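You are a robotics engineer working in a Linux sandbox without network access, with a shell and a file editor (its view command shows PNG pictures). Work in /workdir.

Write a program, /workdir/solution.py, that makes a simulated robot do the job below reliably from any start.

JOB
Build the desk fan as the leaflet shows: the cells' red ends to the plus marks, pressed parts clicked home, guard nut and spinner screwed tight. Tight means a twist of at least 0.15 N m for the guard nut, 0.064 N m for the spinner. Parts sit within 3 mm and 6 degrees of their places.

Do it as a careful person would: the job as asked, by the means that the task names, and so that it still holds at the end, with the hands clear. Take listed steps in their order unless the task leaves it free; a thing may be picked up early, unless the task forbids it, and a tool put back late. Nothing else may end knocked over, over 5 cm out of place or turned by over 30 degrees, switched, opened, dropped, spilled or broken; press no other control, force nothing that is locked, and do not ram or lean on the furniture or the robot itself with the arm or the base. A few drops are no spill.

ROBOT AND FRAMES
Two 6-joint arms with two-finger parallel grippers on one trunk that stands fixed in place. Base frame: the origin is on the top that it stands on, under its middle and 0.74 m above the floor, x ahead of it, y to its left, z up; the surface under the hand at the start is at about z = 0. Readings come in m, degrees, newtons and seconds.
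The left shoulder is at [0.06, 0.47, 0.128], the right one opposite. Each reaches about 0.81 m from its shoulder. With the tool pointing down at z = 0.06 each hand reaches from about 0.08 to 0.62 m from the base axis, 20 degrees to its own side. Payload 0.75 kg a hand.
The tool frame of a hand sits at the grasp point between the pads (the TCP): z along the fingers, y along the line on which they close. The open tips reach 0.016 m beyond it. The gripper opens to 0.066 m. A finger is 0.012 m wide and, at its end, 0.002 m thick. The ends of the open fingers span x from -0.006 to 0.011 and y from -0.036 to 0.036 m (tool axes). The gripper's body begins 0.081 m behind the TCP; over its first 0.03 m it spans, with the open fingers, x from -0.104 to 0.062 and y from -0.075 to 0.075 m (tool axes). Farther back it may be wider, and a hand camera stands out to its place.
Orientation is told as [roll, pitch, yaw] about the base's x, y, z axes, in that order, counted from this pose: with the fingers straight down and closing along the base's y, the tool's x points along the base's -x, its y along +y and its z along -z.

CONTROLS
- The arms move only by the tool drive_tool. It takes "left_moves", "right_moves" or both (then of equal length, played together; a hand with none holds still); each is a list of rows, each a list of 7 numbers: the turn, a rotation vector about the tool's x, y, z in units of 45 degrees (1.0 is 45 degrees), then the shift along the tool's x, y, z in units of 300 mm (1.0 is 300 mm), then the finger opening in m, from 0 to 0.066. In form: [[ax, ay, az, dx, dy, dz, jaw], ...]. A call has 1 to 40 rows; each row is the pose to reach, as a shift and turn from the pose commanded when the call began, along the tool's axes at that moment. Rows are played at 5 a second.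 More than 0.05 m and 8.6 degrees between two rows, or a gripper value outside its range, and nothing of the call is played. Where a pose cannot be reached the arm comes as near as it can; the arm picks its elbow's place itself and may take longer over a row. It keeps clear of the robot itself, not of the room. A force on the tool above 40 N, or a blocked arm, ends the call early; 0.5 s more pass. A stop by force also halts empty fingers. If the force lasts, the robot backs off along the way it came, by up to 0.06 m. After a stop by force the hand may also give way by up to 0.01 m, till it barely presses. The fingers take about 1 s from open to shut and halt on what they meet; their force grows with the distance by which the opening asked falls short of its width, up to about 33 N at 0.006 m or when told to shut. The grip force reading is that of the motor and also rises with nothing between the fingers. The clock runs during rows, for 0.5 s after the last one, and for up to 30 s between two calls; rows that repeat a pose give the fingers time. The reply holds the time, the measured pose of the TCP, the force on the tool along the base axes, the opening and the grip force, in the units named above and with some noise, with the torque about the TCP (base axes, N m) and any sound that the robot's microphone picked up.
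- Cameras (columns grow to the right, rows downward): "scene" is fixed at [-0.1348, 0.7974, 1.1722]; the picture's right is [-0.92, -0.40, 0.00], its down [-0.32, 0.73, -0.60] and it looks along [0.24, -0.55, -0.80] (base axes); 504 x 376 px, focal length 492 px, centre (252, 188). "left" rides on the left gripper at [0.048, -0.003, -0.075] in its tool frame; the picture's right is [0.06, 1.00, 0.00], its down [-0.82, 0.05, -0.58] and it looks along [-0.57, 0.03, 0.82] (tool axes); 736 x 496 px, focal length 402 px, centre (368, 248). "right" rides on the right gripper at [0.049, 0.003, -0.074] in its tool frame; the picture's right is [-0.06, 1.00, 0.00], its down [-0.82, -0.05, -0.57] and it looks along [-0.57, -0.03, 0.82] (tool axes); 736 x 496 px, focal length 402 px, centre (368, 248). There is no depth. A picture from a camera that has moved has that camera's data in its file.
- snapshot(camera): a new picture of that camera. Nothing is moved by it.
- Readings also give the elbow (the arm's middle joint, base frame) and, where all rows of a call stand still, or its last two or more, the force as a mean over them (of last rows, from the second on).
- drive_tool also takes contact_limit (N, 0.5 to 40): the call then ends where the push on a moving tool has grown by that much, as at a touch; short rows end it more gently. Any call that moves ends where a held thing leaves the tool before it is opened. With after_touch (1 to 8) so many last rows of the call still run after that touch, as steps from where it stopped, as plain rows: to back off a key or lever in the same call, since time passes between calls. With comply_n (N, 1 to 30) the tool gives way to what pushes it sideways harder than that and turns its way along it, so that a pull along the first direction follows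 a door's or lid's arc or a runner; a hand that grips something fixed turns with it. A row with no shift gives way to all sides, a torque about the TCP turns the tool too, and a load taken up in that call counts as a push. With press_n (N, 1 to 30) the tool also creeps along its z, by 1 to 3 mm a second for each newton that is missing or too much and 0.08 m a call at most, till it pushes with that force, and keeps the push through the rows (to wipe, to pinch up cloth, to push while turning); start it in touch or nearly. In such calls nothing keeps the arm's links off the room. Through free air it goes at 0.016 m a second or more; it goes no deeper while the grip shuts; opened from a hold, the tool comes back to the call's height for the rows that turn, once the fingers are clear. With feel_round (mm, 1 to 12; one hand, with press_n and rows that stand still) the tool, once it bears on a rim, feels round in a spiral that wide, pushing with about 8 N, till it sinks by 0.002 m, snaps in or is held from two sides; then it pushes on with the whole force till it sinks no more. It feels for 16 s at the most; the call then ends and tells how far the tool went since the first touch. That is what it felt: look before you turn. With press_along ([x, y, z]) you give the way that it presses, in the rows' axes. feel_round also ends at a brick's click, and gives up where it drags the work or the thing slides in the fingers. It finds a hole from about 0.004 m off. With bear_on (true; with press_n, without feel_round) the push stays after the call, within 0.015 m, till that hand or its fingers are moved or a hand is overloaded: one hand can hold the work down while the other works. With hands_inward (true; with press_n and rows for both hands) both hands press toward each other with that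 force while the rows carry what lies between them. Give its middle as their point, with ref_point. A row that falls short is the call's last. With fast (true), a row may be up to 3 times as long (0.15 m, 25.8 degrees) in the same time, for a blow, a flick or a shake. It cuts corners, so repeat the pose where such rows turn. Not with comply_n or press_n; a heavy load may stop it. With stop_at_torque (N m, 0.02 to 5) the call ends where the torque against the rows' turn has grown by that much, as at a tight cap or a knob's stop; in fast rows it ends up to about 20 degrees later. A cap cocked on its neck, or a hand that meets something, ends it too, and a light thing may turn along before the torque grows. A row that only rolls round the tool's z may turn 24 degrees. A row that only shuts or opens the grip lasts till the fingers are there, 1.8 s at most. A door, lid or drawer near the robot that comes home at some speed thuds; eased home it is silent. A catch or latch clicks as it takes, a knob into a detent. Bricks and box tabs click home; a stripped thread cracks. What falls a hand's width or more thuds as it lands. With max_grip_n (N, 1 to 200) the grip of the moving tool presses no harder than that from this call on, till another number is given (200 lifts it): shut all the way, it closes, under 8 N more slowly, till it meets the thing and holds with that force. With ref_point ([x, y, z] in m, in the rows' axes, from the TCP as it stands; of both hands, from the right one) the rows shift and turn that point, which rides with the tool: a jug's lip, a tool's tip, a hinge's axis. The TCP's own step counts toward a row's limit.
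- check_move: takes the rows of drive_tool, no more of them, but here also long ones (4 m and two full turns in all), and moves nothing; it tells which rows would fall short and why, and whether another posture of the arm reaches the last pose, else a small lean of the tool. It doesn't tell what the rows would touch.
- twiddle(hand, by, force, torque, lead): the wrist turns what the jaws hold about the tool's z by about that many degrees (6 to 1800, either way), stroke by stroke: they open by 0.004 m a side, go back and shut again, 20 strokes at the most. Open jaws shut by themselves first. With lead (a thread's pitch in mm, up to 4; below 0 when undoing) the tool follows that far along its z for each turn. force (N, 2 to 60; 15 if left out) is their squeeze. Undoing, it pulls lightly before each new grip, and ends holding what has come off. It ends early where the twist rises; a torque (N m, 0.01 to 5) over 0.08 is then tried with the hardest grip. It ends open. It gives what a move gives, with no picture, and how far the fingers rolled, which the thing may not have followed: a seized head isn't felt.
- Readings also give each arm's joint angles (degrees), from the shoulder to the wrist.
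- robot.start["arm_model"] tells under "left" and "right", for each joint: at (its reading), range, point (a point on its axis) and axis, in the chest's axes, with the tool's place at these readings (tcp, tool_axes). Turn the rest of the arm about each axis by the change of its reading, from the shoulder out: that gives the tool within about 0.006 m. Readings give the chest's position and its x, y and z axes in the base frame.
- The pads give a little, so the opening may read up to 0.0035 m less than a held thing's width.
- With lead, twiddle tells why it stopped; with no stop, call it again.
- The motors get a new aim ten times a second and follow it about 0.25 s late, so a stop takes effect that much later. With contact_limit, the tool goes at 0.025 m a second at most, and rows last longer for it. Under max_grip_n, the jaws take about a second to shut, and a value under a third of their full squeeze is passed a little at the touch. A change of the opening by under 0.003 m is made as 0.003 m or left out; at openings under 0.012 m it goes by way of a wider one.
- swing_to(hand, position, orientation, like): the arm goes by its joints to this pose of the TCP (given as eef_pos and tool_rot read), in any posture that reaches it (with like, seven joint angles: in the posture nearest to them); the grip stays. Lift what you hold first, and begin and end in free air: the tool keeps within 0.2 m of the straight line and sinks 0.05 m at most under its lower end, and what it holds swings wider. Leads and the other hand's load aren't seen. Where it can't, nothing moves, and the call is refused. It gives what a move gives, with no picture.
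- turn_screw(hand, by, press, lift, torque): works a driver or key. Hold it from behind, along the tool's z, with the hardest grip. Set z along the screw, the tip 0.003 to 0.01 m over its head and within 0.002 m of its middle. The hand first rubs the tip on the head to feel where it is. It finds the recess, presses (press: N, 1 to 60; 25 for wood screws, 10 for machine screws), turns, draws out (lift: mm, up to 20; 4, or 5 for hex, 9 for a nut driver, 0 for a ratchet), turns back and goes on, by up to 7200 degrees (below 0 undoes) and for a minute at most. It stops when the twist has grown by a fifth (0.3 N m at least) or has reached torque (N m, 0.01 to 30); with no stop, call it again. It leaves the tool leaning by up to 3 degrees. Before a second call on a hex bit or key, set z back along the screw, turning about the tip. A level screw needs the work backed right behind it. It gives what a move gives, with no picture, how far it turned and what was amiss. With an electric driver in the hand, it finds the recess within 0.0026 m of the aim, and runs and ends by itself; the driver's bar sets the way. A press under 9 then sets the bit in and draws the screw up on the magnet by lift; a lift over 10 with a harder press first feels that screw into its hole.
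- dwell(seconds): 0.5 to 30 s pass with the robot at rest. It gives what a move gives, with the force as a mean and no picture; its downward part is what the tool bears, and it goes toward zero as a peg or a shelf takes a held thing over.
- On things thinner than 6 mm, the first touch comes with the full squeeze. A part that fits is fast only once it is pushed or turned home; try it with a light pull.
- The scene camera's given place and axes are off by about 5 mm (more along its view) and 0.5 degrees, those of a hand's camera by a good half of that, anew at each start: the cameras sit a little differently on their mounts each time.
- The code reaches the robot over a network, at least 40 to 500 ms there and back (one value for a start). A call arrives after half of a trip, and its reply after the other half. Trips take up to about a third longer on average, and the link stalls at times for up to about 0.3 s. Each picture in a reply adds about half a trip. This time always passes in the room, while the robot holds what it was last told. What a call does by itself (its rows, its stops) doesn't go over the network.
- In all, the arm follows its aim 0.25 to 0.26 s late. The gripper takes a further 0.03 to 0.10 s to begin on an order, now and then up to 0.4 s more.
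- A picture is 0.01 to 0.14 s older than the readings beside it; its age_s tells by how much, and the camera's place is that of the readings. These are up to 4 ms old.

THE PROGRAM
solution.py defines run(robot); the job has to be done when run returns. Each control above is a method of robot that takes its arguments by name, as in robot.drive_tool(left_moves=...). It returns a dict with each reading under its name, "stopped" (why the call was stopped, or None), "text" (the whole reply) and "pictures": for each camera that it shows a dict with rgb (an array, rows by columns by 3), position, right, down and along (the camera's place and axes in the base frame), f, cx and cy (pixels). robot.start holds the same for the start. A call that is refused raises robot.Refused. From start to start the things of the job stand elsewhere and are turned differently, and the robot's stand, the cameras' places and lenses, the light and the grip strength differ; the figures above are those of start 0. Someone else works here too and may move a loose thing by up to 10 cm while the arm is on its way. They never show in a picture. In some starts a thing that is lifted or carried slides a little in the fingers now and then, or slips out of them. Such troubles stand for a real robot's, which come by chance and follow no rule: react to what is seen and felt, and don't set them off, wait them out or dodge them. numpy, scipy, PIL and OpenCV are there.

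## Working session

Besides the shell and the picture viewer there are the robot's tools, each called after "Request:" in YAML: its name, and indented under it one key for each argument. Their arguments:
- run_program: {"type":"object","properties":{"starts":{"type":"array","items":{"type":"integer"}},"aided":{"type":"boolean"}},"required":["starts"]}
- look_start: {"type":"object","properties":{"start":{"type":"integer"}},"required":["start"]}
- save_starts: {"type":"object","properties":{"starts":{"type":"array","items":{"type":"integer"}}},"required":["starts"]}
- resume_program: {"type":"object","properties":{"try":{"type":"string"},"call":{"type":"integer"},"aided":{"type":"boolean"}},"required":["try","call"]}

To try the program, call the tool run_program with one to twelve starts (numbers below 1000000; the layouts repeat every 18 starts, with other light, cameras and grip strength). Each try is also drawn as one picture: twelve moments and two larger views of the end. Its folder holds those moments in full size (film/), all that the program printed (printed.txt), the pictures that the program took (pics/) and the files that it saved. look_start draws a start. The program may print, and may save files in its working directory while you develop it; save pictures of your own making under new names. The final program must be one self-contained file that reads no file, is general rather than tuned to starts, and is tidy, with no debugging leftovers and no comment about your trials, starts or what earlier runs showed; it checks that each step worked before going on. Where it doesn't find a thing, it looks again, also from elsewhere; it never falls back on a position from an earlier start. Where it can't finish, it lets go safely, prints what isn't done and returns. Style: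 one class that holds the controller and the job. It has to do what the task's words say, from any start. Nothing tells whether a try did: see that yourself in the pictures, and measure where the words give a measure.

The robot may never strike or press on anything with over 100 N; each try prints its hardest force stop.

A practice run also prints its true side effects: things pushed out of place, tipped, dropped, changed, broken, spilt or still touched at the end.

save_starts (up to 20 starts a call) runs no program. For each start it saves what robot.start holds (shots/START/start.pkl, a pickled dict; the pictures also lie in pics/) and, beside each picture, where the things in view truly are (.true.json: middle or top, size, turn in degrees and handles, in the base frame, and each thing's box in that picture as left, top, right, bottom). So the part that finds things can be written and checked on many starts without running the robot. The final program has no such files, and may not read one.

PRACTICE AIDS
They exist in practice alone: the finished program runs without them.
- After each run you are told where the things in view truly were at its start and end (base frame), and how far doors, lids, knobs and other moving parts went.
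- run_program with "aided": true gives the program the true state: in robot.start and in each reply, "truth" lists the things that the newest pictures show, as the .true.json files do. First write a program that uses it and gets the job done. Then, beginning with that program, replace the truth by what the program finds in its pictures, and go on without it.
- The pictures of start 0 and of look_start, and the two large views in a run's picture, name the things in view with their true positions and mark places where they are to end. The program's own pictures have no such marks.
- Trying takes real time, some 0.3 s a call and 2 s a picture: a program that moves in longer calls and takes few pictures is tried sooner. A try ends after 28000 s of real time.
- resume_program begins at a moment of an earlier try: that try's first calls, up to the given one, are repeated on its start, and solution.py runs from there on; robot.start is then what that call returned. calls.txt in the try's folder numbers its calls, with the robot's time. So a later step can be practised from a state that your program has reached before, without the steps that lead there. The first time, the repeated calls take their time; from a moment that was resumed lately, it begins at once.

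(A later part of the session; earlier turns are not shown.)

```bash
cd /workdir && cat dev/devkit.py dev/aided.py dev/e1.py dev/e2.py dev/e3.py dev/e4.py dev/e5.py dev/det4.py dev/nv.py dev/vis.py dev/show.py
```

```text
# ---- dev only
import pickle, time, sys, os
np.set_printoptions(suppress=True, linewidth=200, precision=2)
TRUE = {'weighted foot':'foot','long cell':'cell','battery lid':'lid','speed knob':'knob','yoke':'yoke','motor pod':'pod','back guard':'back guard','guard nut':'nut','three-blade propeller':'propeller','spinner':'spinner','front guard':'front guard','rim clip':'clip','centre cap':'cap'}
OUT = open('dev.txt', 'a')
class Spy:
    def __init__(s, robot): s._r = robot; s.start = robot.start; s.Refused = robot.Refused; s.n = 0; s.shot = None; s.log = []
    def __getattr__(s, name):
        def f(**kw):
            s.n += 1
            r = getattr(s._r, name)(**kw)
            if name == 'snapshot': s.shot = r
            else:
                s.log.append((s.n, name, kw, {k: v for k, v in r.items() if k not in ('pictures', 'truth')}))
                extra = {k: v for k, v in r.items() if v and not (k.startswith(('left_', 'right_', 'chest')) or 'joints allow' in k or k in ('text', 'clock', 'pictures', 'truth', 'stops so far'))}
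                if extra: print('   #%d %s %s' % (s.n, name, str(extra)[:500]), file=OUT, flush=True)
            return r
        return f
class Dev(FanBuilder):
    def __init__(s, robot, resume=None):
        s.shots = 0; s.tag = ''; s.t0 = time.time()
        if resume: s.robot = Spy(robot); s.restore('/workdir/runs/%s.pkl' % resume); s.call('dwell', seconds=0.5)
        else: super().__init__(Spy(robot))
    def look(s, arm):
        v = super().look(arm); s.shots += 1; v.name = '%03d_%s_%s' % (s.shots, arm.name[0], s.tag); v.truth = s.robot.shot.get('truth')
        p = s.robot.shot['pictures'][arm.name]; v.raw = p['rgb']
        pickle.dump(dict(pic=p, arm={k: x for k, x in vars(arm).items() if k != 'part'}, held=arm.part and arm.part.name, joints=v.joints, gap=v.gap, truth=v.truth, n=s.robot.n,
                         parts=[(q.name, q.state, q.pose) for q in s.parts], tools={a.name: s.tool(a) for a in s.arms}), open(v.name + '.pkl', 'wb'))
        return v
    def say(s, *a): print('[%d t%.0f r%.0f]' % (s.robot.n, s.reply['clock'], time.time() - s.t0), *[round(float(x), 2) if isinstance(x, float) else x for x in a], file=OUT, flush=True)
    def checkpoint(s, name):
        st = {k: v for k, v in vars(s).items() if k not in ('robot', 'reply', 't0')}
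        pickle.dump(st, open('cp_%s.pkl' % name, 'wb')); s.say('checkpoint', name)
    def restore(s, path):
        vars(s).update(pickle.load(open(path, 'rb')))
        for p in s.parts: p.kind = KIT[p.name]
    def finish(s): pickle.dump(s.robot.log, open('log.pkl', 'wb'))
    def report(s, what, part, f): s.say(what, part.name, 'share %.2f outline %.2f n %d' % (f.share, f.outline, f.count), twist_of(inverse(part.pose) @ f.pose)[[0, 1, 5]])
def tp(t): return shift(t['centre'][0]*1000, t['centre'][1]*1000, 4 if t['name']=='long cell' and t['centre'][2]>.011 else 0) @ rot_z(t['yaw'])
class E(Dev):
    def learn(s, truth):
        for t in truth or []:
            if t['name'] in TRUE and not any(p.name == TRUE[t['name']] and norm((p.true - tp(t))[:2, 3]) < 12 for p in s.parts):
                s.parts.append(SimpleNamespace(name=TRUE[t['name']], kind=KIT[TRUE[t['name']]], pose=tp(t), true=tp(t), state='loose', parent=None, spot=SimpleNamespace(pose=tp(t))))
    def vantage(s, arm, target, dist, yaw, lean, pitch=0):
        az = bearing(np.array(target) - SHOULDERS[arm.name])
        R = rot_z(az) @ rot_y(-pitch) @ rot_z(yaw) @ DOWN @ rot_y(lean)
        cam = R @ arm.mount
        ray = cam[:3, :3] @ unit([0, -0.2, 1])
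        return shift(*(np.array(target) - ray * dist - cam[:3, 3])) @ R
    def survey(s):
        s.learn(s.reply.get('truth')); views = []
        s.leaflet = np.array([[-.81, 0, .59, .81 * 440], [0, 1, 0, -290], [0, -1, 0, -200], [0, 0, 1, -270]])
        for arm in s.arms: s.park(arm)
        foot = [p for p in s.parts if p.name == 'foot'][0]
        for arm, sg in zip(s.arms, (1, -1)):
            s.tag = 'survey'; mine = []
            for x, y, d, yaw, lean, pitch in ((470, 400, 380, 0, 10, 0), (260, 330, 330, 60, 0, 0), (150, 170, 350, 0, 10, 0), (240, 60, 330, -70, 15, 0), (400, 120, 330, -140, 20, 15), (400, 100, 350, -20, 0, 0)):
                goal = s.vantage(arm, (x, sg * y, 0), d, sg * yaw, lean, pitch)
                if slack(arm.name, goal) < 0 or s.clearance(arm, goal, 66) < 20: s.say('skip', x, y, slack(arm.name, goal), s.clearance(arm, goal, 66)); continue
                s.travel(arm, goal); v = s.look(arm); s.learn(v.truth); mine.append(v)
            c = foot.pose[:3, 3]
            for yaw, lean, pitch, d in ((0, 0, 10, 200), (90, 10, 20, 180), (150, 0, 30, 170), (-90, 10, 20, 180)):
                for extra in (0, 10, 20, 30):
                    goal = s.vantage(arm, c, d, sg * yaw, lean, pitch + extra)
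                    if slack(arm.name, goal) > 0 and s.clearance(arm, goal, 66) > 25:
                        s.tag = 'foot'; s.travel(arm, goal); mine.append(s.look(arm)); break
            s.park(arm); views += mine
            [s.sight_fingers(s.orient(v)) for v in mine[:2]]
        fing = list(s.sightings)
        calibrate(s.arms, s.sightings)
        for rnd in range(2):
            s.sightings = list(fing)
            for v in views:
                s.orient(v)
                for p in s.parts:
                    if p.name == 'foot' or (rnd and p.name in ('back guard', 'front guard')):
                        px = project(v, p.pose[:3, 3])
                        if 30 < px[0] < 706 and 20 < px[1] < 400: s.sight(v, p, 70 if rnd == 0 else 14)
            calibrate(s.arms, s.sightings)
            for p in s.parts:
                if any(x.spot is p.spot for x in s.sightings): p.pose = upright(p.spot.pose)
        for a in s.arms: s.say(a.name, a.offsets, max(x.misfit for x in s.sightings))
        for p in s.parts:
            if any(x.spot is p.spot for x in s.sightings): s.say(p.name, twist_of(inverse(p.true) @ p.spot.pose))
    def part(s, name, state='loose'): return [p for p in s.parts if p.name == name and p.state == state][0]
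    def other(s, arm): return s.arms[arm is s.arms[0]]
    def observe(s, arm, target, tag, dist=215, pitch=42):
        o = s.other(arm); goal = s.vantage(o, target, dist, 0, 0, pitch); o.jaw = 66
        if norm((goal - s.tool(o))[:3, 3]) > 25: s.travel(o, goal)
        t = s.tag; s.tag = t + '_' + tag; v = s.look(o); s.tag = t
    def status(s, arm, goal, what):
        d = s.tool(arm) @ arm.grip; A = rot_z(-s.joints(arm)[0])[:3, :3]
        s.say(what, 'off', A @ (d[:3, 3] - goal[:3, 3]), A @ turn_of(d @ inverse(goal)), 'F', np.round(A @ s.reply[arm.name + '_ft_force'], 1), 'gap', s.gap(arm))
    def refit(s, arm, goal_of):
        v = s.look(arm); h = s.sight_held(v, (1, .25, 1, .7, 1.5, 1), (8, 5, 3))
        s.say('  held %.2f %d' % (h.share, h.count), twist_of(inverse(arm.grip) @ h.grip))
        if h.share > .5: arm.grip = h.grip if arm.part.kind.period else h.grip @ rot_z(-yaw_of(inverse(arm.grip) @ h.grip))
        old = goal_of(); F = s.sight_fan(v)
        for f in F: f.part.pose = f.pose
        s.say('  fan', ' '.join('%s %.2f/%d' % (f.part.name, f.share, f.count) for f in F), twist_of(inverse(old) @ goal_of()))
    def line_up(s, name, k=0, watch=True):
        part = s.part(name); foot = s.part('foot', 'fitted'); s.tag = name.replace(' ', '')
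        parent = s.part(PARENTS.get(name, 'foot'), 'fitted'); seat = part.kind.seats[k]
        plan = s.choose(part, [foot.pose @ seat]); arm = plan.arm
        s.say('---', name, arm.name, plan.gap); s.park(s.other(arm))
        s.pick(part, plan)
        seat = seat @ s.best_turn(arm, foot.pose @ seat)
        part.parent, part.seat, part.sigmas = parent, seat, (.3, .3, .5, .3, .3, .5)
        goal_of = lambda: upright(parent.pose @ inverse(parent.seat) @ seat, seat[2, 3])
        tool = lambda up: raised(goal_of(), up) @ inverse(arm.grip)
        e = part.kind.entry
        s.travel(arm, tool(e + 22)); s.refit(arm, goal_of)
        if watch: s.observe(arm, carry(goal_of(), (0, 0, e + 5)), 'high')
        s.sink(arm, tool(e + 7)); s.refit(arm, goal_of)
        s.sink(arm, tool(e + 2)); s.status(arm, goal_of(), 'lined up')
        return arm, part, goal_of(), tool
    def truths(s):
        T = s.robot.shot.get('truth') or []; f = [t for t in T if t['name'] == 'weighted foot']
        if f:
            F = inverse(tp(f[0])); s.say('  truth foot', f[0]['centre'], f[0]['yaw'], [(TRUE[t['name']], carry(F, 1000 * np.array(t['centre'])).round(1).tolist(), round(wrap(t['yaw'] - f[0]['yaw']), 1)) for t in T if t['name'] in TRUE and t is not f[0] and norm(carry(F, 1000 * np.array(t['centre']))[:2]) < 100])
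    def done(s, arm, part, goal, by=14, watch=True):
        s.push(arm, s.tool(arm), 0, 3)
        part.pose, part.state = goal, 'fitted'
        s.let_go(arm, by); s.glide(arm, raised(s.tool(arm), 45), speed=20, rest=2)
        F = s.sight_fan(s.look(arm))
        for f in F: f.part.pose = f.pose
        s.say('  after', ' '.join('%s %.2f/%d' % (f.part.name, f.share, f.count) for f in F), 'rel', twist_of(inverse(part.seat) @ inverse(s.part('foot', 'fitted').pose) @ part.pose))
        if watch: s.observe(arm, goal[:3, 3], 'done')
        s.truths()
        s.checkpoint(s.tag + str(len([p for p in s.parts if p.name == part.name and p.state == 'fitted'])))
    def press_in(s, name, k=0, by=14, forces=(5, 10, 15, 20, 25, 29), watch=True):
        arm, part, goal, tool = s.line_up(name, k, watch)
        n0 = len(s.heard)
        for up in np.arange(part.kind.entry - 2, -1, -3):
            s.glide(arm, tool(up), free=False); s.status(arm, goal, 'in %.0f' % up)
            if s.tool(arm)[2, 3] > tool(up)[2, 3] + 4: break
        for force in forces:
            n = len(s.robot.log); at = tool(s.tool(arm)[2, 3] - tool(0)[2, 3])
            s.push(arm, at, force, 3); s.status(arm, goal, 'push %d' % force)
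            if len(s.heard) > n0: break
        if watch: s.observe(arm, goal[:3, 3], 'pressed')
        s.done(arm, part, goal, by, watch)
    def screw_on(s, name, lead, torque, watch=True, by=360, calls=6):
        arm, part, goal, tool = s.line_up(name, 0, watch)
        for up in np.arange(part.kind.entry - 1, -1, -2):
            s.glide(arm, tool(up), free=False); s.status(arm, goal, 'in %.0f' % up)
            if s.tool(arm)[2, 3] > tool(up)[2, 3] + 3: break
        s.push(arm, tool(s.tool(arm)[2, 3] - tool(0)[2, 3]), 3, 3); s.status(arm, goal, 'push')
        s.checkpoint(s.tag + '_on')
        if watch: s.observe(arm, goal[:3, 3], 'on', 190, 30)
        for k in range(calls):
            s.call('twiddle', hand=arm.name, by=by, lead=lead, torque=torque); s.status(arm, goal, 'twiddle'); s.say(s.reply['text'][-600:].replace('\n', ' | ')[:0], s.read_joints(arm))
            if watch: s.observe(arm, goal[:3, 3], 'tw', 190, 30); s.truths()
            if s.reply['stopped']: break
        arm.jaw = s.gap(arm); s.take_command(arm)
        s.done(arm, part, goal, 6, watch)
    def wrist(s, arm, goal, what):
        t = s.tool(arm); A = rot_z(-s.joints(arm)[0])[:3, :3]
        s.say(what, 'tool', A @ (carry(t, (0, 0, TIP_Z)) - goal[:3, 3]), 'e', solve(arm.name, arm.aim) - s.read_joints(arm), 'roll %.1f' % s.read_joints(arm)[5], 'M', s.reply[arm.name + '_moment'][2], 'F', np.round(A @ s.reply[arm.name + '_ft_force'], 1), 'gap', s.gap(arm), s.reply[arm.name + '_finger_force'])
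VANTAGES = [(170,160,300,0,15),(400,230,270,45,20),(450,440,300,-90,15),(540,410,280,-165,20),(330,330,310,-135,20),(370,100,310,-165,20)]
def run(robot):
    s = E(robot)
    try:
        s.leaflet = np.array([[-.81,0,.59,.81*385],[0,1,0,-290],[0,-1,0,-290],[0,0,1,-270]])
        s.park(s.arms[1]); s.tag = 'survey'
        for arm, sg in zip(s.arms, (1, -1)):
            for x, y, z, yaw, lean in VANTAGES:
                ok = s.travel(arm, shift(x, sg * y, z) @ rot_z(sg * yaw) @ DOWN @ rot_y(lean)); s.look(arm); s.say(ok)
            s.park(arm)
    finally: s.finish()
def run(robot):
    s = E(robot)
    try:
        s.survey(); s.checkpoint('survey')
        foot = s.part('foot'); s.tag = 'foot'
        site = shift(215, 45) @ rot_z(180)
        plan = s.choose(foot, [site], (0, 15, -15))
        s.pick(foot, plan); s.set_down(plan.arm, site)
        f = s.sight(s.look(plan.arm), foot, 30); s.report('set', foot, f)
        foot.pose, foot.state, foot.seat = f.pose, 'fitted', np.eye(4); s.checkpoint('foot')
        s.press_in('yoke'); s.press_in('pod'); s.press_in('back guard', forces=(3, 6))
    finally: s.finish()
def run(robot):
    s = E(robot, '019_start2/cp_tight')
    try:
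        arm = s.arms[1]; part = arm.part; goal = shift(*carry(s.tool(arm) @ arm.grip, (0, 0, 0))[:2], 128.8)
        for j in range(12):
            s.roll(arm, 4); s.wrist(arm, goal, 'snug')
            if j % 3 == 2: s.look(arm); s.truths()
        true = tp([t for t in s.robot.shot['truth'] if t['name'] == 'weighted foot'][0])
        for p in s.parts:
            if p.state == 'fitted':
                if p.parent is not None: p.seat[2, 3] = p.kind.seats[0][2, 3]
                p.pose = true @ p.seat
        s.done(arm, part, goal, 8, False)
        s.press_in('front guard', forces=(3, 6), watch=False)
        s.press_in('clip', 0, forces=(4, 7, 10, 13, 16), watch=False)
        s.press_in('clip', 1, forces=(4, 7, 10, 13, 16), watch=False)
        s.press_in('cap', forces=(4, 8, 12, 16, 20, 24), watch=False)
    finally: s.finish()
def run(robot):
    s = E(robot, '009_start2/cp_survey')
    try:
        for arm in s.arms:
            for p in s.parts:
                if (p.pose[1, 3] > 0) != (arm.name == 'left') or p.name in ('foot', 'back guard', 'propeller') or p.pose[0, 3] < 220 and p.name == 'cell': continue
                s.tag = 'm_' + p.name.replace(' ', ''); big = p.kind.blocks[:, 2].max(); d = 125 + big * .6
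                c = carry(p.pose, (0, 0, p.kind.height / 2)); n = 0
                for yaw, lean, pitch in ((0, 0, 0), (100, 0, 0), (-100, 0, 0), (150, 0, 30), (-150, -20, 10), (60, -20, 15), (-60, -25, 0), (0, 20, 10), (0, -25, 0), (90, 0, 20)):
                    goal = s.vantage(arm, c, d, yaw, lean, pitch)
                    if slack(arm.name, goal) > 0 and s.clearance(arm, goal, 66) > 12 and carry(goal, hand_balls(66)[:, :3])[:, 2].min() > 15 and n < 7:
                        s.travel(arm, goal); s.look(arm); n += 1
                s.say(p.name, n)
            s.park(arm)
    finally: s.finish()
def run(robot):
    s = E(robot, '015_start2/cp_near')
    try:
        arm = s.arms[1]; part = arm.part; goal = upright(part.parent.pose, 95.3)
        s.roll(arm, 110, step=8, stop_at_torque=0.1); s.wrist(arm, goal, 'stop')
        s.take_command(arm); s.wrist(arm, goal, 'taken'); s.look(arm); s.truths()
        s.done(arm, part, goal, 8, False)
        s.press_in('propeller', forces=(3, 8, 14), watch=False)
        arm, part, goal, tool = s.line_up('spinner', 0, False)
        for up in np.arange(part.kind.entry - 1, -1, -2):
            s.glide(arm, tool(up), free=False); s.status(arm, goal, 'in %.0f' % up)
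            if s.tool(arm)[2, 3] > tool(up)[2, 3] + 3: break
        s.push(arm, tool(s.tool(arm)[2, 3] - tool(0)[2, 3]), 3, 3); s.status(arm, goal, 'push'); s.look(arm); s.truths()
        s.checkpoint('spinner_on')
    finally: s.finish()
from det import *
ims=[];names=[]
for d in sorted(glob.glob('../runs/021_*'))[int(sys.argv[1])::2]:
    s,views,T=setup(d); t0=time.time()
    for v in views[:2]+views[6:8]: s.sight_fingers(v)
    calibrate(s.arms,s.sightings); [s.orient(v) for v in views]; sig=[]
    for N in (['foot'],['back guard','front guard','propeller'],['pod','yoke','lid','cell','cap'],['nut','spinner','knob','clip']):
        s.take_stock(views,N); sig.append(max(v.sigmas[3:].max() for v in views))
    E=np.array([err(p,T) for p in s.parts]); 
    bare=np.zeros(GRID.shape[:2],bool); cov=bare.copy()
    for v in views: b,c=read_mat(v,s.parts); bare|=b; cov|=c
    L=[t['centre'] for t in T if 'desk fan leaf' in t['name']]
    print(d[-3:],'%.0fs'%(time.time()-t0),np.array(sig),'missing',s.missing(KIT),'mean',E[:,:2].mean(0),'bad',[(p.name,e.round().tolist()) for p,e in zip(s.parts,E) if norm(e[:2]-np.median(E[:,:2],0))>15 or abs(e[2])>3],'misfit %.0f'%max(x.misfit for x in s.sightings),'leaf',np.array(find_leaflet(cov&~bare)),[np.array([c[0]*1000-96.5,c[1]*1000-210,c[1]*1000+210]) for c in L])
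    for a in s.arms:
        out=[]
        for x,y in ((250,0),(300,300),(520,300)):
            t=shift(x,y*(1 if a.name=='left' else -1),25)@DOWN; q=solve(a.name,t); J=joint_twists(a.name,q,t); out.append(np.sqrt(np.diag(J@a.doubt[:6,:6]@J.T))[2:5])
        if d[-1] in '14': print('   ',a.name,np.array(out).ravel(),a.offsets)
    im=np.zeros(bare.shape+(3,),np.uint8); im[cov]=255; im[bare]=(0,110,0); ims.append(im[::-1,::-1]); names.append(d[-3:])
cv2.imwrite('m%d.png'%(1+int(sys.argv[1])),mont(ims,3,1.0,names))
from pfit import *
TRUE = {'weighted foot':'foot','long cell':'cell','battery lid':'lid','speed knob':'knob','yoke':'yoke','motor pod':'pod','back guard':'back guard','guard nut':'nut','three-blade propeller':'propeller','spinner':'spinner','front guard':'front guard','rim clip':'clip','centre cap':'cap'}
def nload(f, arms=None):
    d=pickle.load(open(f,'rb')); v=make_view(d['pic']); v.d=d; v.raw=d['pic']['rgb']; v.name=os.path.basename(f)[:-4]
    v.arm=arms[d['arm']['name']] if arms else SimpleNamespace(**d['arm']); v.joints=d['joints']; v.gap=d['gap']; return reorient(v)
def reorient(v):
    a=v.arm; v.tool,v.read=forward(a.name,v.joints+a.offsets[:6]),camera_of(a,v.joints); v.pose=v.read.copy(); v.mask=finger_mask(v,v.tool,v.gap); v.sigmas=2*SIGHT_SIGMAS
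    return v
def files(run,pat='*'): return sorted(glob.glob(f'/workdir/runs/{run}*/[0-9][0-9][0-9]_{pat}.pkl'))
def nearest(v,name):
    return min([p for p in v.d['parts'] if p[0]==name],key=lambda p:norm(project(v,p[2][:3,3])-(368,170)))[2]
import sys,pickle,glob,os,time
sys.path.insert(0,'/workdir/dev')
from mont import mont
for _f in sorted(glob.glob('/workdir/src/[1-5]*.py')): exec(compile(open(_f).read(),_f,'exec'))
np.set_printoptions(suppress=True,linewidth=200,precision=2)
TD=np.diag([-1.,1,-1,1])
def toolpose(r,h): return pose(Rotation.from_euler('xyz',r[h+'_tool_rot'],degrees=True).as_matrix(),1000*np.array(r[h+'_eef_pos']))@TD
def load(f):
    d=pickle.load(open(f,'rb')); v=make_view(d['pic']); v.d=d; v.raw=d['pic']['rgb']; v.hand=d['cam']; v.name=os.path.basename(f)[:-4]
    if v.hand!='scene': v.tool=toolpose(d['last'],v.hand); v.gap=d['last'][v.hand+'_grip_width']*1000
    return v
def tpose(t,z=0): return shift(t['centre'][0]*1000,t['centre'][1]*1000,z)@rot_z(t['yaw'])
def draw(v,bodies,others=(),scale=2,crop=None,gamma=0.8,most=1500,img=None):
    im=(255*((v.raw if img is None else img)[...,::-1]/255.)**gamma).astype(np.uint8)
    S=[measure(v,b,list(bodies)+list(others),3,most) for b in bodies]
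    S=[s for s in S if s is not None]
    if crop=='auto' and S:
        P=np.vstack([s.pixels for s in S]); lo=np.maximum(P.min(0)-12,0).astype(int); hi=(P.max(0)+12).astype(int); crop=(lo[0],lo[1],hi[0],hi[1])
    if crop is None or crop=='auto': crop=(0,0,im.shape[1],im.shape[0])
    im=im[crop[1]:crop[3],crop[0]:crop[2]]
    if scale>20: scale=scale/max(im.shape[:2])
    im=cv2.resize(im,None,fx=scale,fy=scale,interpolation=cv2.INTER_CUBIC)
    for s in S:
        g,w=misfit(s,1.0)
        for p,ww in zip(s.pixels,w):
            q=((p-crop[:2]+0.5)*scale-0.5)*16
            cv2.circle(im,(int(q[0]),int(q[1])),14,(255,0,255) if ww>0.3 else (0,220,255),-1,cv2.LINE_AA,4)
    return im
def aim(v,point,px):
    """turn the camera about the wrist-ish centre so that point shifts by px"""
    a=unit(carry(inverse(v.pose),point)); b=unit(np.r_[(project(v,point)+px-v.centre)/v.focal,1])
    v.pose=v.pose@spin(np.degrees(np.cross(b,a)))
def ortho(v,T,z,x0,x1,y0,y1,res=8):
    X,Y=np.meshgrid(np.arange(x0,x1,1/res),np.arange(y1,y0,-1/res))
    px=project(v,carry(T,np.dstack([X,Y,0*X+z]))).astype(np.float32)
    im=cv2.remap(np.ascontiguousarray(v.raw[...,::-1]),px,None,cv2.INTER_CUBIC)
    return grid(im,x0,x1,y0,y1,res)
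def grid(im,x0,x1,y0,y1,res):
    im=(255*(im/255.)**0.85).astype(np.uint8); o=im.copy()
    for x in range(int(np.ceil(x0/10))*10,int(x1)+1,10):
        c=int(round((x-x0)*res)); cv2.line(o,(c,0),(c,9999),(0,255,255),1); cv2.putText(im,str(x),(c+2,12),0,0.4,(0,0,255)); cv2.putText(o,str(x),(c+2,12),0,0.4,(0,0,255))
    for y in range(int(np.ceil(y0/10))*10,int(y1)+1,10):
        c=int(round((y1-y)*res)); cv2.line(o,(0,c),(9999,c),(0,255,255),1); cv2.putText(im,str(y),(2,c-2),0,0.4,(0,0,255)); cv2.putText(o,str(y),(2,c-2),0,0.4,(0,0,255))
    return cv2.addWeighted(im,0.65,o,0.35,0)
import sys,pickle,glob,cv2,numpy as np
sys.path.insert(0,'/workdir/dev'); from mont import mont
# show.py run cols scale x0,y0,x1,y1 n1 n2 ...   (suffix r = turn upside down)
run,cols,scale=sys.argv[1],int(sys.argv[2]),float(sys.argv[3]); x0,y0,x1,y1=map(int,sys.argv[4].split(','))
ims=[];names=[]
for n in sys.argv[5:]:
    f=glob.glob(f'/workdir/runs/{run}*/{int(n.rstrip("r")):03d}_*.pkl')[0]; im=pickle.load(open(f,'rb'))['pic']['rgb'][y0:y1,x0:x1,::-1]
    if n.endswith('r'): im=im[::-1,::-1]
    ims.append((255*(im/255.)**0.85).astype(np.uint8)); names.append(f.split('/')[-1][:-4])
cv2.imwrite('/workdir/dev/m1.png',mont(ims,cols,scale,names))
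```

```bash
cd /workdir && cat runs/020_start2/dev.txt | cut -c1-260 | head -120; cat dev/lay.py; cat dev/mont.py
```

```text
[2 t890 r3] snug tool [-0.26  0.07  2.6 ] e [0.02 0.51 0.24 0.03 0.08 0.86] roll -83.8 M 0.14 F [ 4.2  0.  14.9] gap 20.6 32.6
[3 t892 r5] snug tool [-0.29  0.17  2.6 ] e [0.02 0.5  0.25 0.01 0.06 1.35] roll -80.3 M 0.3 F [ 1.8 -0.3 13. ] gap 20.6 33.0
[4 t893 r6] snug tool [-0.49  0.11  2.3 ] e [0.03 0.52 0.15 0.   0.11 1.46] roll -76.4 M 0.35 F [ 5.3  0.5 16. ] gap 20.3 33.0
[5 t893 r7]   truth foot [0.236, 0.037, 0.017] 145.0 [('back guard', [0.1, 33.0, 114.0], 0.0), ('propeller', [-3.4, 29.3, 119.0], 150.0), ('yoke', [-0.7, 32.4, 50.0], 0.0), ('pod', [-0.7, 32.4, 92.0], -180.0), ('nut', [-0.7, 32.4, 101.0], 53.0), ('spinner', [-
[6 t895 r9] snug tool [-0.59  0.08  2.1 ] e [0.03 0.53 0.11 0.   0.13 1.56] roll -72.5 M 0.27 F [-10.6   0.2   5.7] gap 20.6 33.3
[7 t896 r11] snug tool [-0.82  0.11  1.8 ] e [0.02 0.55 0.01 0.02 0.18 1.25] roll -68.2 M 0.32 F [-8.9 -0.3  7.9] gap 20.6 33.4
[8 t898 r12] snug tool [-0.97 -0.13  1.61] e [ 0.06  0.5   0.07 -0.01  0.07  1.39] roll -64.3 M 0.29 F [ 0.5  0.1 12.2] gap 20.6 33.0
[9 t898 r13]   truth foot [0.236, 0.037, 0.017] 145.0 [('back guard', [0.1, 33.0, 114.0], 0.0), ('propeller', [-3.4, 29.3, 119.0], 150.0), ('yoke', [-0.7, 32.4, 50.0], 0.0), ('pod', [-0.7, 32.4, 92.0], -180.0), ('nut', [-0.7, 32.4, 101.0], 53.0), ('spinner', [
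[10 t899 r15] snug tool [-1.43 -0.48  1.31] e [ 0.07  0.47  0.05  0.04 -0.04  1.41] roll -60.4 M 0.32 F [-15.1  -1.3   5.1] gap 21.0 32.9
[11 t900 r17] snug tool [-2.11 -1.19  1.73] e [ 0.16  0.41  0.24  0.04 -0.41  1.  ] roll -55.9 M 0.19 F [-14.3  -1.1   6.4] gap 20.6 32.9
[12 t902 r18] snug tool [-2.52 -1.65  1.32] e [ 0.17  0.44  0.11  0.13 -0.39  0.91] roll -51.9 M 0.23 F [ 1.1 -1.8 15.9] gap 20.3 33.4
[13 t902 r19]   truth foot [0.236, 0.037, 0.017] 145.0 [('back guard', [0.1, 33.0, 114.0], 0.0), ('propeller', [-3.4, 29.3, 119.0], 150.0), ('yoke', [-0.7, 32.4, 50.0], 0.0), ('pod', [-0.7, 32.4, 92.0], -180.0), ('nut', [-0.7, 32.4, 101.0], 53.0), ('spinner', 
[14 t904 r21] snug tool [-2.95 -1.82  1.2 ] e [ 0.12  0.41  0.13  0.29 -0.52  1.16] roll -48.1 M 0.25 F [-3.1 -1.8 12.3] gap 20.3 32.7
[15 t905 r23] snug tool [-4.   -2.32  1.23] e [ 0.2   0.43  0.09  0.23 -0.76  0.74] roll -43.7 M 0.22 F [-10.9  -2.   10.2] gap 19.9 33.1
   #16 drive_tool {'heard': 'pop'}
[16 t906 r25] snug tool [-4.09 -2.35  1.22] e [ 0.2   0.48  0.02  0.24 -0.71  1.84] roll -40.8 M 0.44 F [-2.3 -2.3 15.4] gap 19.9 33.3
[17 t906 r25]   truth foot [0.236, 0.037, 0.017] 145.0 [('back guard', [0.7, 32.2, 114.0], 0.0), ('propeller', [-2.9, 28.5, 119.0], 150.0), ('yoke', [-0.7, 32.4, 50.0], 0.0), ('pod', [0.1, 33.0, 92.0], -180.0), ('nut', [0.1, 33.0, 101.0], 53.0), ('spinner', [-
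   #19 drive_tool {'heard': 'snap'}
[21 t911 r30]   after foot 0.46/350 back guard 0.82/350 propeller 0.21/350 yoke 0.48/81 pod 0.30/73 nut 0.30/115 spinner 0.87/185 rel [   0.89   -0.45    1.9    -0.27   -0.16 -145.3 ]
[21 t911 r30]   truth foot [0.236, 0.037, 0.017] 145.0 [('back guard', [0.1, 33.0, 114.0], 0.0), ('propeller', [-2.1, 29.1, 119.0], 150.0), ('yoke', [-0.7, 32.4, 50.0], 0.0), ('pod', [0.1, 33.0, 92.0], -180.0), ('nut', [0.1, 33.0, 101.0], 53.0), ('spinner', [0
[21 t911 r30] checkpoint spinner1
[21 t911 r30] --- front guard right 57.8
[24 t916 r33] pick far front guard share 0.94 outline 0.93 n 500 [-0.15  0.57 -0.05]
[26 t918 r35] pick near front guard share 0.89 outline 0.88 n 500 [-0.06 -0.3   0.04]
[33 t927 r39] gap 36.4 32.6 miss [ 0.09  0.43 -0.45  0.12  0.08  0.06] moved [-0.51 -1.02 -0.29  0.1  -0.3   0.11]
[35 t929 r41] held 0.9 500 [ 0.72  0.02 -0.31  0.12  0.28  0.11] gap 36.4 [3.6, 4.7, -2.9]
[37 t934 r46]   held 0.87 500 [ 0.78 -0.3   0.29 -0.01 -0.31 -0.11]
[37 t934 r46]   fan foot 0.39/303 back guard 0.75/350 propeller 0.14/228 yoke 0.70/20 pod 0.40/35 nut 0.31/84 spinner 0.60/15 [-0.12  0.29  0.    0.    0.    0.06]
[44 t942 r53]   held 0.87 500 [ 0.01  0.02  0.    0.05 -0.   -0.02]
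[44 t942 r53]   fan foot 0.38/289 back guard 0.76/350 propeller 0.09/222 yoke 0.75/20 pod 0.41/34 nut 0.34/85 spinner 0.00/0 [-0.08  0.08  0.    0.    0.    0.02]
[52 t952 r60] lined up off [-0.08 -0.36 15.43] [-0.22  0.09 -0.2 ] F [13.4  1.   3.9] gap 36.4
[53 t953 r61] in 12 off [-0.25  0.15  9.27] [0.06 0.25 0.16] F [-7.5  0.2 -6. ] gap 36.4
[54 t954 r62] in 9 off [0.73 0.11 7.84] [ 0.09 -0.02 -0.07] F [4.3 0.1 0.2] gap 36.4
[55 t956 r63] in 6 off [0.26 0.05 3.26] [-0.    0.18 -0.1 ] F [ 9.5 -0.2  2.2] gap 36.4
[56 t957 r64] in 3 off [ 0.4  -0.07  0.66] [ 0.08  0.11 -0.02] F [13.   0.9  3.4] gap 36.4
[57 t958 r65] in 0 off [ 0.36 -0.01 -0.67] [-0.05 -0.04 -0.04] F [13.  -0.2  4.6] gap 36.4
[58 t960 r68] push 3 off [ 0.01  0.04 -0.67] [ 0.03 -0.1  -0.05] F [4.7 0.7 8.5] gap 36.4
[59 t961 r72] push 6 off [-0.   -0.01 -0.67] [ 0.11 -0.17 -0.05] F [1.1 0.5 8.3] gap 36.4
[63 t966 r78]   after foot 0.54/350 back guard 0.62/350 propeller 0.05/301 front guard 0.79/350 yoke 0.83/24 pod 0.29/42 nut 0.50/80 spinner 0.00/0 rel [-1.11  0.15 -0.85 -0.03 -0.15 -0.33]
[63 t966 r78]   truth foot [0.236, 0.037, 0.017] 145.0 [('back guard', [0.1, 33.0, 114.0], 0.0), ('propeller', [-2.1, 29.1, 119.0], 150.0), ('front guard', [0.1, 33.0, 145.0], -180.0), ('yoke', [-0.7, 32.4, 50.0], 0.0), ('pod', [0.1, 33.0, 92.0], -180.0), ('nu
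[63 t966 r78] checkpoint frontguard1
[63 t966 r79] --- clip right 35.0
[66 t972 r82] pick far clip share 0.86 outline 1.00 n 101 [ 2.35 -0.9  -1.15]
[68 t974 r83] pick near clip share 0.88 outline 1.00 n 128 [-0.41 -0.03 -1.14]
[75 t983 r87] gap 14.0 32.8 miss [-0.16 -0.45 -0.84 -0.03 -0.1   0.08] moved [ 0.1  0.3  0.  -0.  -0.  -0.1]
[77 t985 r89] held 0.85 68 [ 0.3  -0.08 -0.66  0.37  0.28 -0.01] gap 14.0 [-0.7, -2.2, -2.3]
[79 t991 r94]   held 0.91 68 [0.12 0.21 0.32 0.09 0.01 0.  ]
[79 t991 r94]   fan foot 0.43/115 back guard 0.71/263 propeller 0.02/46 front guard 0.75/350 yoke 0.00/0 pod 0.00/0 nut 0.00/0 spinner 0.00/0 [ 0.28 -0.15  0.    0.    0.    0.  ]
[89 t1002 r102]   held 0.88 68 [ 0.04  0.03  0.15 -0.04  0.08 -0.  ]
[89 t1002 r103]   fan foot 0.27/99 back guard 0.61/230 propeller 0.04/56 front guard 0.72/350 yoke 0.00/0 pod 0.00/0 nut 0.00/0 spinner 0.00/0 [-0.37  0.1   0.    0.    0.    0.05]
[98 t1014 r110] lined up off [ 1.87  1.29 13.46] [ 0.06 -0.36 -0.06] F [ 2.3 -0.  -0.1] gap 14.0
[99 t1015 r111] in 8 off [ 0.39 -0.03  5.9 ] [-0.02  0.13 -0.12] F [4.9 0.1 0.2] gap 14.0
[100 t1016 r113] in 5 off [0.46 0.08 5.77] [-0.02 -0.09 -0.13] F [0.9 0.5 1.6] gap 14.0
[101 t1017 r114] in 2 off [ 0.21 -0.26  4.65] [-0.01 -0.32 -0.16] F [13.5  1.   6.5] gap 14.0
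[102 t1019 r116] push 4 off [-0.73  0.01  0.42] [ 0.17  0.26 -0.08] F [-5.9  1.5  1.1] gap 14.0
   #103 drive_tool {'heard': 'snap, pop'}
[103 t1021 r119] push 7 off [-0.6   2.16 -2.47] [0.21 0.35 0.1 ] F [10.2  1.3 14.2] gap 14.0
[107 t1025 r127]   after foot 0.44/117 back guard 0.66/216 propeller 0.00/49 front guard 0.72/345 yoke 0.00/0 pod 0.00/0 nut 0.00/0 spinner 0.00/0 clip 0.75/118 rel [-0.78 -0.01  0.48 -0.23  0.02  0.18]
[107 t1025 r127]   truth foot [0.236, 0.037, 0.017] 145.0 [('back guard', [-0.7, 32.4, 116.0], 0.0), ('propeller', [-3.4, 29.3, 120.0], 151.0), ('front guard', [-0.7, 32.4, 146.0], -180.0), ('clip', [76.9, 33.1, 137.0], 142.0)]
[107 t1025 r127] checkpoint clip1
[107 t1025 r127] --- clip right 35.0
[110 t1032 r131] pick far clip share 0.80 outline 1.00 n 101 [ 0.01 -2.45  2.89]
[112 t1035 r133] pick near clip share 0.90 outline 1.00 n 128 [-0.16  0.23  0.18]
[122 t1047 r141] gap 13.6 33.3 miss [ 0.32 -0.    0.5   0.34 -0.17 -0.22] moved [ 0.59  0.31  0.09 -0.1   0.    0.1 ]
[124 t1049 r143] held 0.86 63 [-0.13  0.02 -0.55 -0.04  0.15 -0.  ] gap 13.6 [-2.4, -8.4, -4.5]
[126 t1055 r151]   held 0.94 63 [-0.38  0.14  0.25  0.08  0.06  0.  ]
[126 t1055 r151]   fan foot 0.99/350 back guard 0.85/175 propeller 0.21/149 front guard 0.87/350 yoke 0.00/0 pod 0.00/0 nut 0.36/108 spinner 0.85/41 clip 0.77/93 [-0.34 -0.07  0.    0.    0.   -0.17]
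[132 t1062 r156]   held 0.90 63 [ 0.   -0.02  0.03 -0.    0.05  0.  ]
[132 t1062 r157]   fan foot 0.98/350 back guard 0.72/132 propeller 0.25/183 front guard 0.90/350 yoke 0.00/0 pod 0.53/15 nut 0.32/119 spinner 0.77/44 clip 0.77/90 [0.32 0.28 0.   0.   0.   0.02]
[140 t1072 r163] lined up off [ 0.15 -0.48 11.54] [-0.16 -0.03 -0.  ] F [10.5  1.8  2.6] gap 13.6
[141 t1073 r164] in 8 off [ 0.04 -0.44  8.34] [-0.16 -0.03  0.07] F [-0.9  0.1 -1.7] gap 13.6
[142 t1074 r166] in 5 off [-0.62  0.02  3.57] [0.07 0.13 0.04] F [-4.2  0.6 -4.5] gap 13.6
[143 t1075 r167] in 2 off [-0.28  0.08  1.95] [-0.06 -0.05  0.02] F [ 9.9 -0.6  3.5] gap 13.6
[144 t1077 r169] push 4 off [-0.64 -0.74  0.96] [-0.13  0.16  0.02] F [-0.1 -1.1  5.6] gap 13.6
[145 t1078 r171] push 7 off [-1.66 -3.45 -2.24] [-0.29  0.49 -0.21] F [10.9 -1.7 12.9] gap 13.6
[146 t1080 r174] push 10 off [-2.97 -9.17 -6.44] [-0.46  0.71 -0.64] F [ 5.3 -4.1 11.2] gap 13.6
[147 t1082 r176] push 13 off [ -3.52 -13.87 -10.77] [-0.93  0.98 -1.07] F [ 7.6 -6.8 17.8] gap 13.6
   #148 drive_tool {'heard': 'snap'}
[148 t1083 r178] push 16 off [ -3.97 -18.8  -17.65] [-1.18  1.41 -1.52] F [ 1.4 -9.8 15.5] gap 13.6
[152 t1088 r184]   after foot 0.80/350 back guard 0.56/264 propeller 0.16/317 front guard 0.83/350 yoke 0.42/12 pod 0.28/83 nut 0.41/174 spinner 0.82/45 clip 0.77/90 clip 0.81/129 rel [-0.54  0.88  0.23 -0.04 -0.11  0.2 ]
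[152 t1088 r184]   truth foot [0.236, 0.037, 0.017] 145.0 [('back guard', [-0.7, 32.4, 116.0], 0.0), ('propeller', [-3.4, 29.3, 120.0], 150.0), ('front guard', [-0.7, 32.4, 146.0], -180.0), ('pod', [-0.7, 32.4, 93.0], -180.0), ('nut', [-0.7, 32.4, 102.0], 54.0
[152 t1088 r184] checkpoint clip2
[152 t1088 r184] --- cap right 58.0
[155 t1095 r188] pick far cap share 0.75 outline 1.00 n 254 [-0.87  2.54  1.88]
[157 t1098 r189] pick near cap share 0.72 outline 0.99 n 281 [ 0.24 -0.51 -6.16]
[168 t1111 r195] gap 36.7 33.2 miss [-0.19  0.23  1.08 -0.08 -0.45 -0.12] moved [ 0.13 -0.18 -0.1  -0.   -0.    0.  ]
[170 t1113 r197] held 0.79 219 [ 0.14 -0.07 -0.83  0.2  -0.28 -0.01] gap 36.7 [1.3, -0.4, -3.1]
[172 t1119 r203]   held 0.63 219 [-0.07 -0.09  0.46 -0.63 -0.02  0.01]
[172 t1119 r203]   fan foot 0.70/156 back guard 0.63/276 propeller 0.05/197 front guard 0.80/350 yoke 0.45/78 pod 0.39/57 nut 0.34/56 spinner 0.00/0 clip 0.00/0 clip 0.87/39 [-0.58  0.1   0.    0.    0.    0.2 ]
[177 t1125 r207]   held 0.62 219 [-0.02  0.04  0.07  0.08  0.13  0.  ]
[177 t1125 r207]   fan foot 0.78/162 back guard 0.54/328 propeller 0.01/196 front guard 0.77/350 yoke 0.55/104 pod 0.30/86 nut 0.26/39 spinner 0.00/0 clip 0.00/0 clip 0.72/54 [ 0.28 -0.2   0.    0.    0.   -0.04]
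[180 t1129 r210] lined up off [-0.2  -0.17  8.85] [-0.08 -0.14 -0.01] F [ 9.5 -0.4  1.6] gap 36.7
[181 t1130 r211] in 5 off [-0.42  0.15  6.39] [ 0.09 -0.   -0.02] F [4.5 0.7 1.2] gap 36.7
[182 t1131 r212] in 2 off [-0.35 -0.52  4.47] [-0.12  0.05 -0.03] F [-5.5 -0.3 -2.3] gap 36.7
[183 t1133 r215] push 4 off [-0.85 -0.11  2.2 ] [-0.07  0.27 -0.04] F [-1.6  0.2  2.4] gap 36.7
[184 t1134 r219] push 8 off [-1.36  0.01  1.15] [ 0.08  0.51 -0.04] F [ 3.6  1.4 10.4] gap 36.7
   #185 drive_tool {'heard': 'snap'}
[185 t1136 r222] push 12 off [-1.16 -0.13 -0.16] [ 0.1   0.41 -0.05] F [19.9  0.7 23.2] gap 36.7
[189 t1141 r228]   after foot 0.59/333 back guard 0.59/350 propeller 0.05/322 front guard 0.79/350 yoke 0.56/94 pod 0.49/88 nut 0.39/41 spinner 0.00/0 cap 0.75/279 clip 0.00/0 clip 0.72/72 rel [ 0.39 -1.07 -0.12  0.14  0.02  0.24]
[189 t1141 r228]   truth foot [0.236, 0.037, 0.017] 145.0 [('back guard', [0.1, 33.0, 116.0], 0.0), ('propeller', [-3.4, 29.3, 120.0], 150.0), ('front guard', [-0.7, 32.4, 146.0], -180.0), ('yoke', [0.1, 33.0, 50.0], 0.0), ('pod', [-1.3, 33.3, 93.0], -180.0), 
[189 t1141 r228] checkpoint cap1
from vis import *
import json
def truth(i):
    out=[]
    for j in [i]+[k for k in (18,19,21,25,32,36,39,43,50,118,1003,5007) if k%18==i]:
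      for c in('scene','left','right'):
        for t in json.load(open(f'../shots/{j}/pics/000_{c}.true.json'))['things']:
            if not any(o['name']==t['name'] and np.hypot(o['centre'][0]-t['centre'][0],o['centre'][1]-t['centre'][1])<0.01 for o in out): out.append(t)
    return out
if __name__=='__main__':
    ims=[]
    for i in range(18):
        s=0.42; im=np.full((int(760*s),int(1150*s),3),255,np.uint8)
        P=lambda x,y:(int((600-y)*s),int((720-x)*s))
        for y,c in((470,(0,0,200)),(-470,(200,0,0))):
            cv2.circle(im,P(60,y),int(100*s),(0,0,0),1); cv2.circle(im,P(60,y),int(590*s),c,1);cv2.circle(im,P(60,y),int(530*s),c,1)
        cv2.circle(im,P(0,0),int(48*s),(0,0,0),-1)
        T=truth(i)
        for t in T:
            c=np.array(t['centre'])*1000; a,b=np.array(t['size'][:2])*500
            pts=carry(shift(c[0],c[1])@rot_z(t['yaw']),rectangle(-a,a,-b,b,0))
            col={'weighted foot':(0,0,0),'rim clip':(0,128,255),'long cell':(255,0,0)}.get(t['name'],(0,140,0))
            if 'rest' in t['name']: col=(160,160,160)
            cv2.polylines(im,[np.array([P(*p[:2]) for p in pts])],True,col,1)
            ab={'weighted foot':'F','back guard':'B','front guard':'G','three-blade propeller':'Pr','long cell':'','battery lid':'L','speed knob':'k','yoke':'Y','motor pod':'Po','guard nut':'n','spinner':'s','centre cap':'c'}.get(t['name'],'')
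            cv2.putText(im,ab,P(c[0]-8,c[1]+10),0,0.4,(0,0,200))
            if t['name']=='weighted foot':
                q=carry(shift(c[0],c[1])@rot_z(t['yaw']),[(0,33,0),(48,54,0)]); cv2.circle(im,P(*q[0,:2]),3,(0,0,255),-1); cv2.circle(im,P(*q[1,:2]),2,(0,0,0),-1)
                print(i,len(T),'axis',q[0,:2].round(),'yaw',t['yaw'],'dist L,R',np.hypot(q[0,0]-60,q[0,1]-470).round(),np.hypot(q[0,0]-60,q[0,1]+470).round())
        cv2.putText(im,str(i),(5,20),0,0.7,(0,0,0),2); ims.append(im)
    cv2.imwrite('m1.png',mont(ims[:9],3)); cv2.imwrite('m2.png',mont(ims[9:],3))
import sys,cv2,numpy as np
def mont(files,cols,scale=1.0,labels=None):
    ims=[cv2.imread(f) if isinstance(f,str) else f for f in files]
    ims=[cv2.resize(i,None,fx=scale,fy=scale,interpolation=cv2.INTER_AREA if scale<1 else cv2.INTER_CUBIC) for i in ims]
    h=max(i.shape[0] for i in ims); w=max(i.shape[1] for i in ims)
    rows=(len(ims)+cols-1)//cols
    M=np.zeros((rows*h,cols*w,3),np.uint8)
    for k,i in enumerate(ims):
        r,c=divmod(k,cols); M[r*h:r*h+i.shape[0],c*w:c*w+i.shape[1]]=i
        if labels: cv2.putText(M,str(labels[k]),(c*w+4,r*h+16),cv2.FONT_HERSHEY_SIMPLEX,0.5,(0,255,255),1)
    return M
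if __name__=='__main__':
    out,cols,scale=sys.argv[1],int(sys.argv[2]),float(sys.argv[3])
    fs=sys.argv[4:]
    cv2.imwrite(out,mont(fs,cols,scale,['/'.join(f.split('/')[-3:]) for f in fs]))
```

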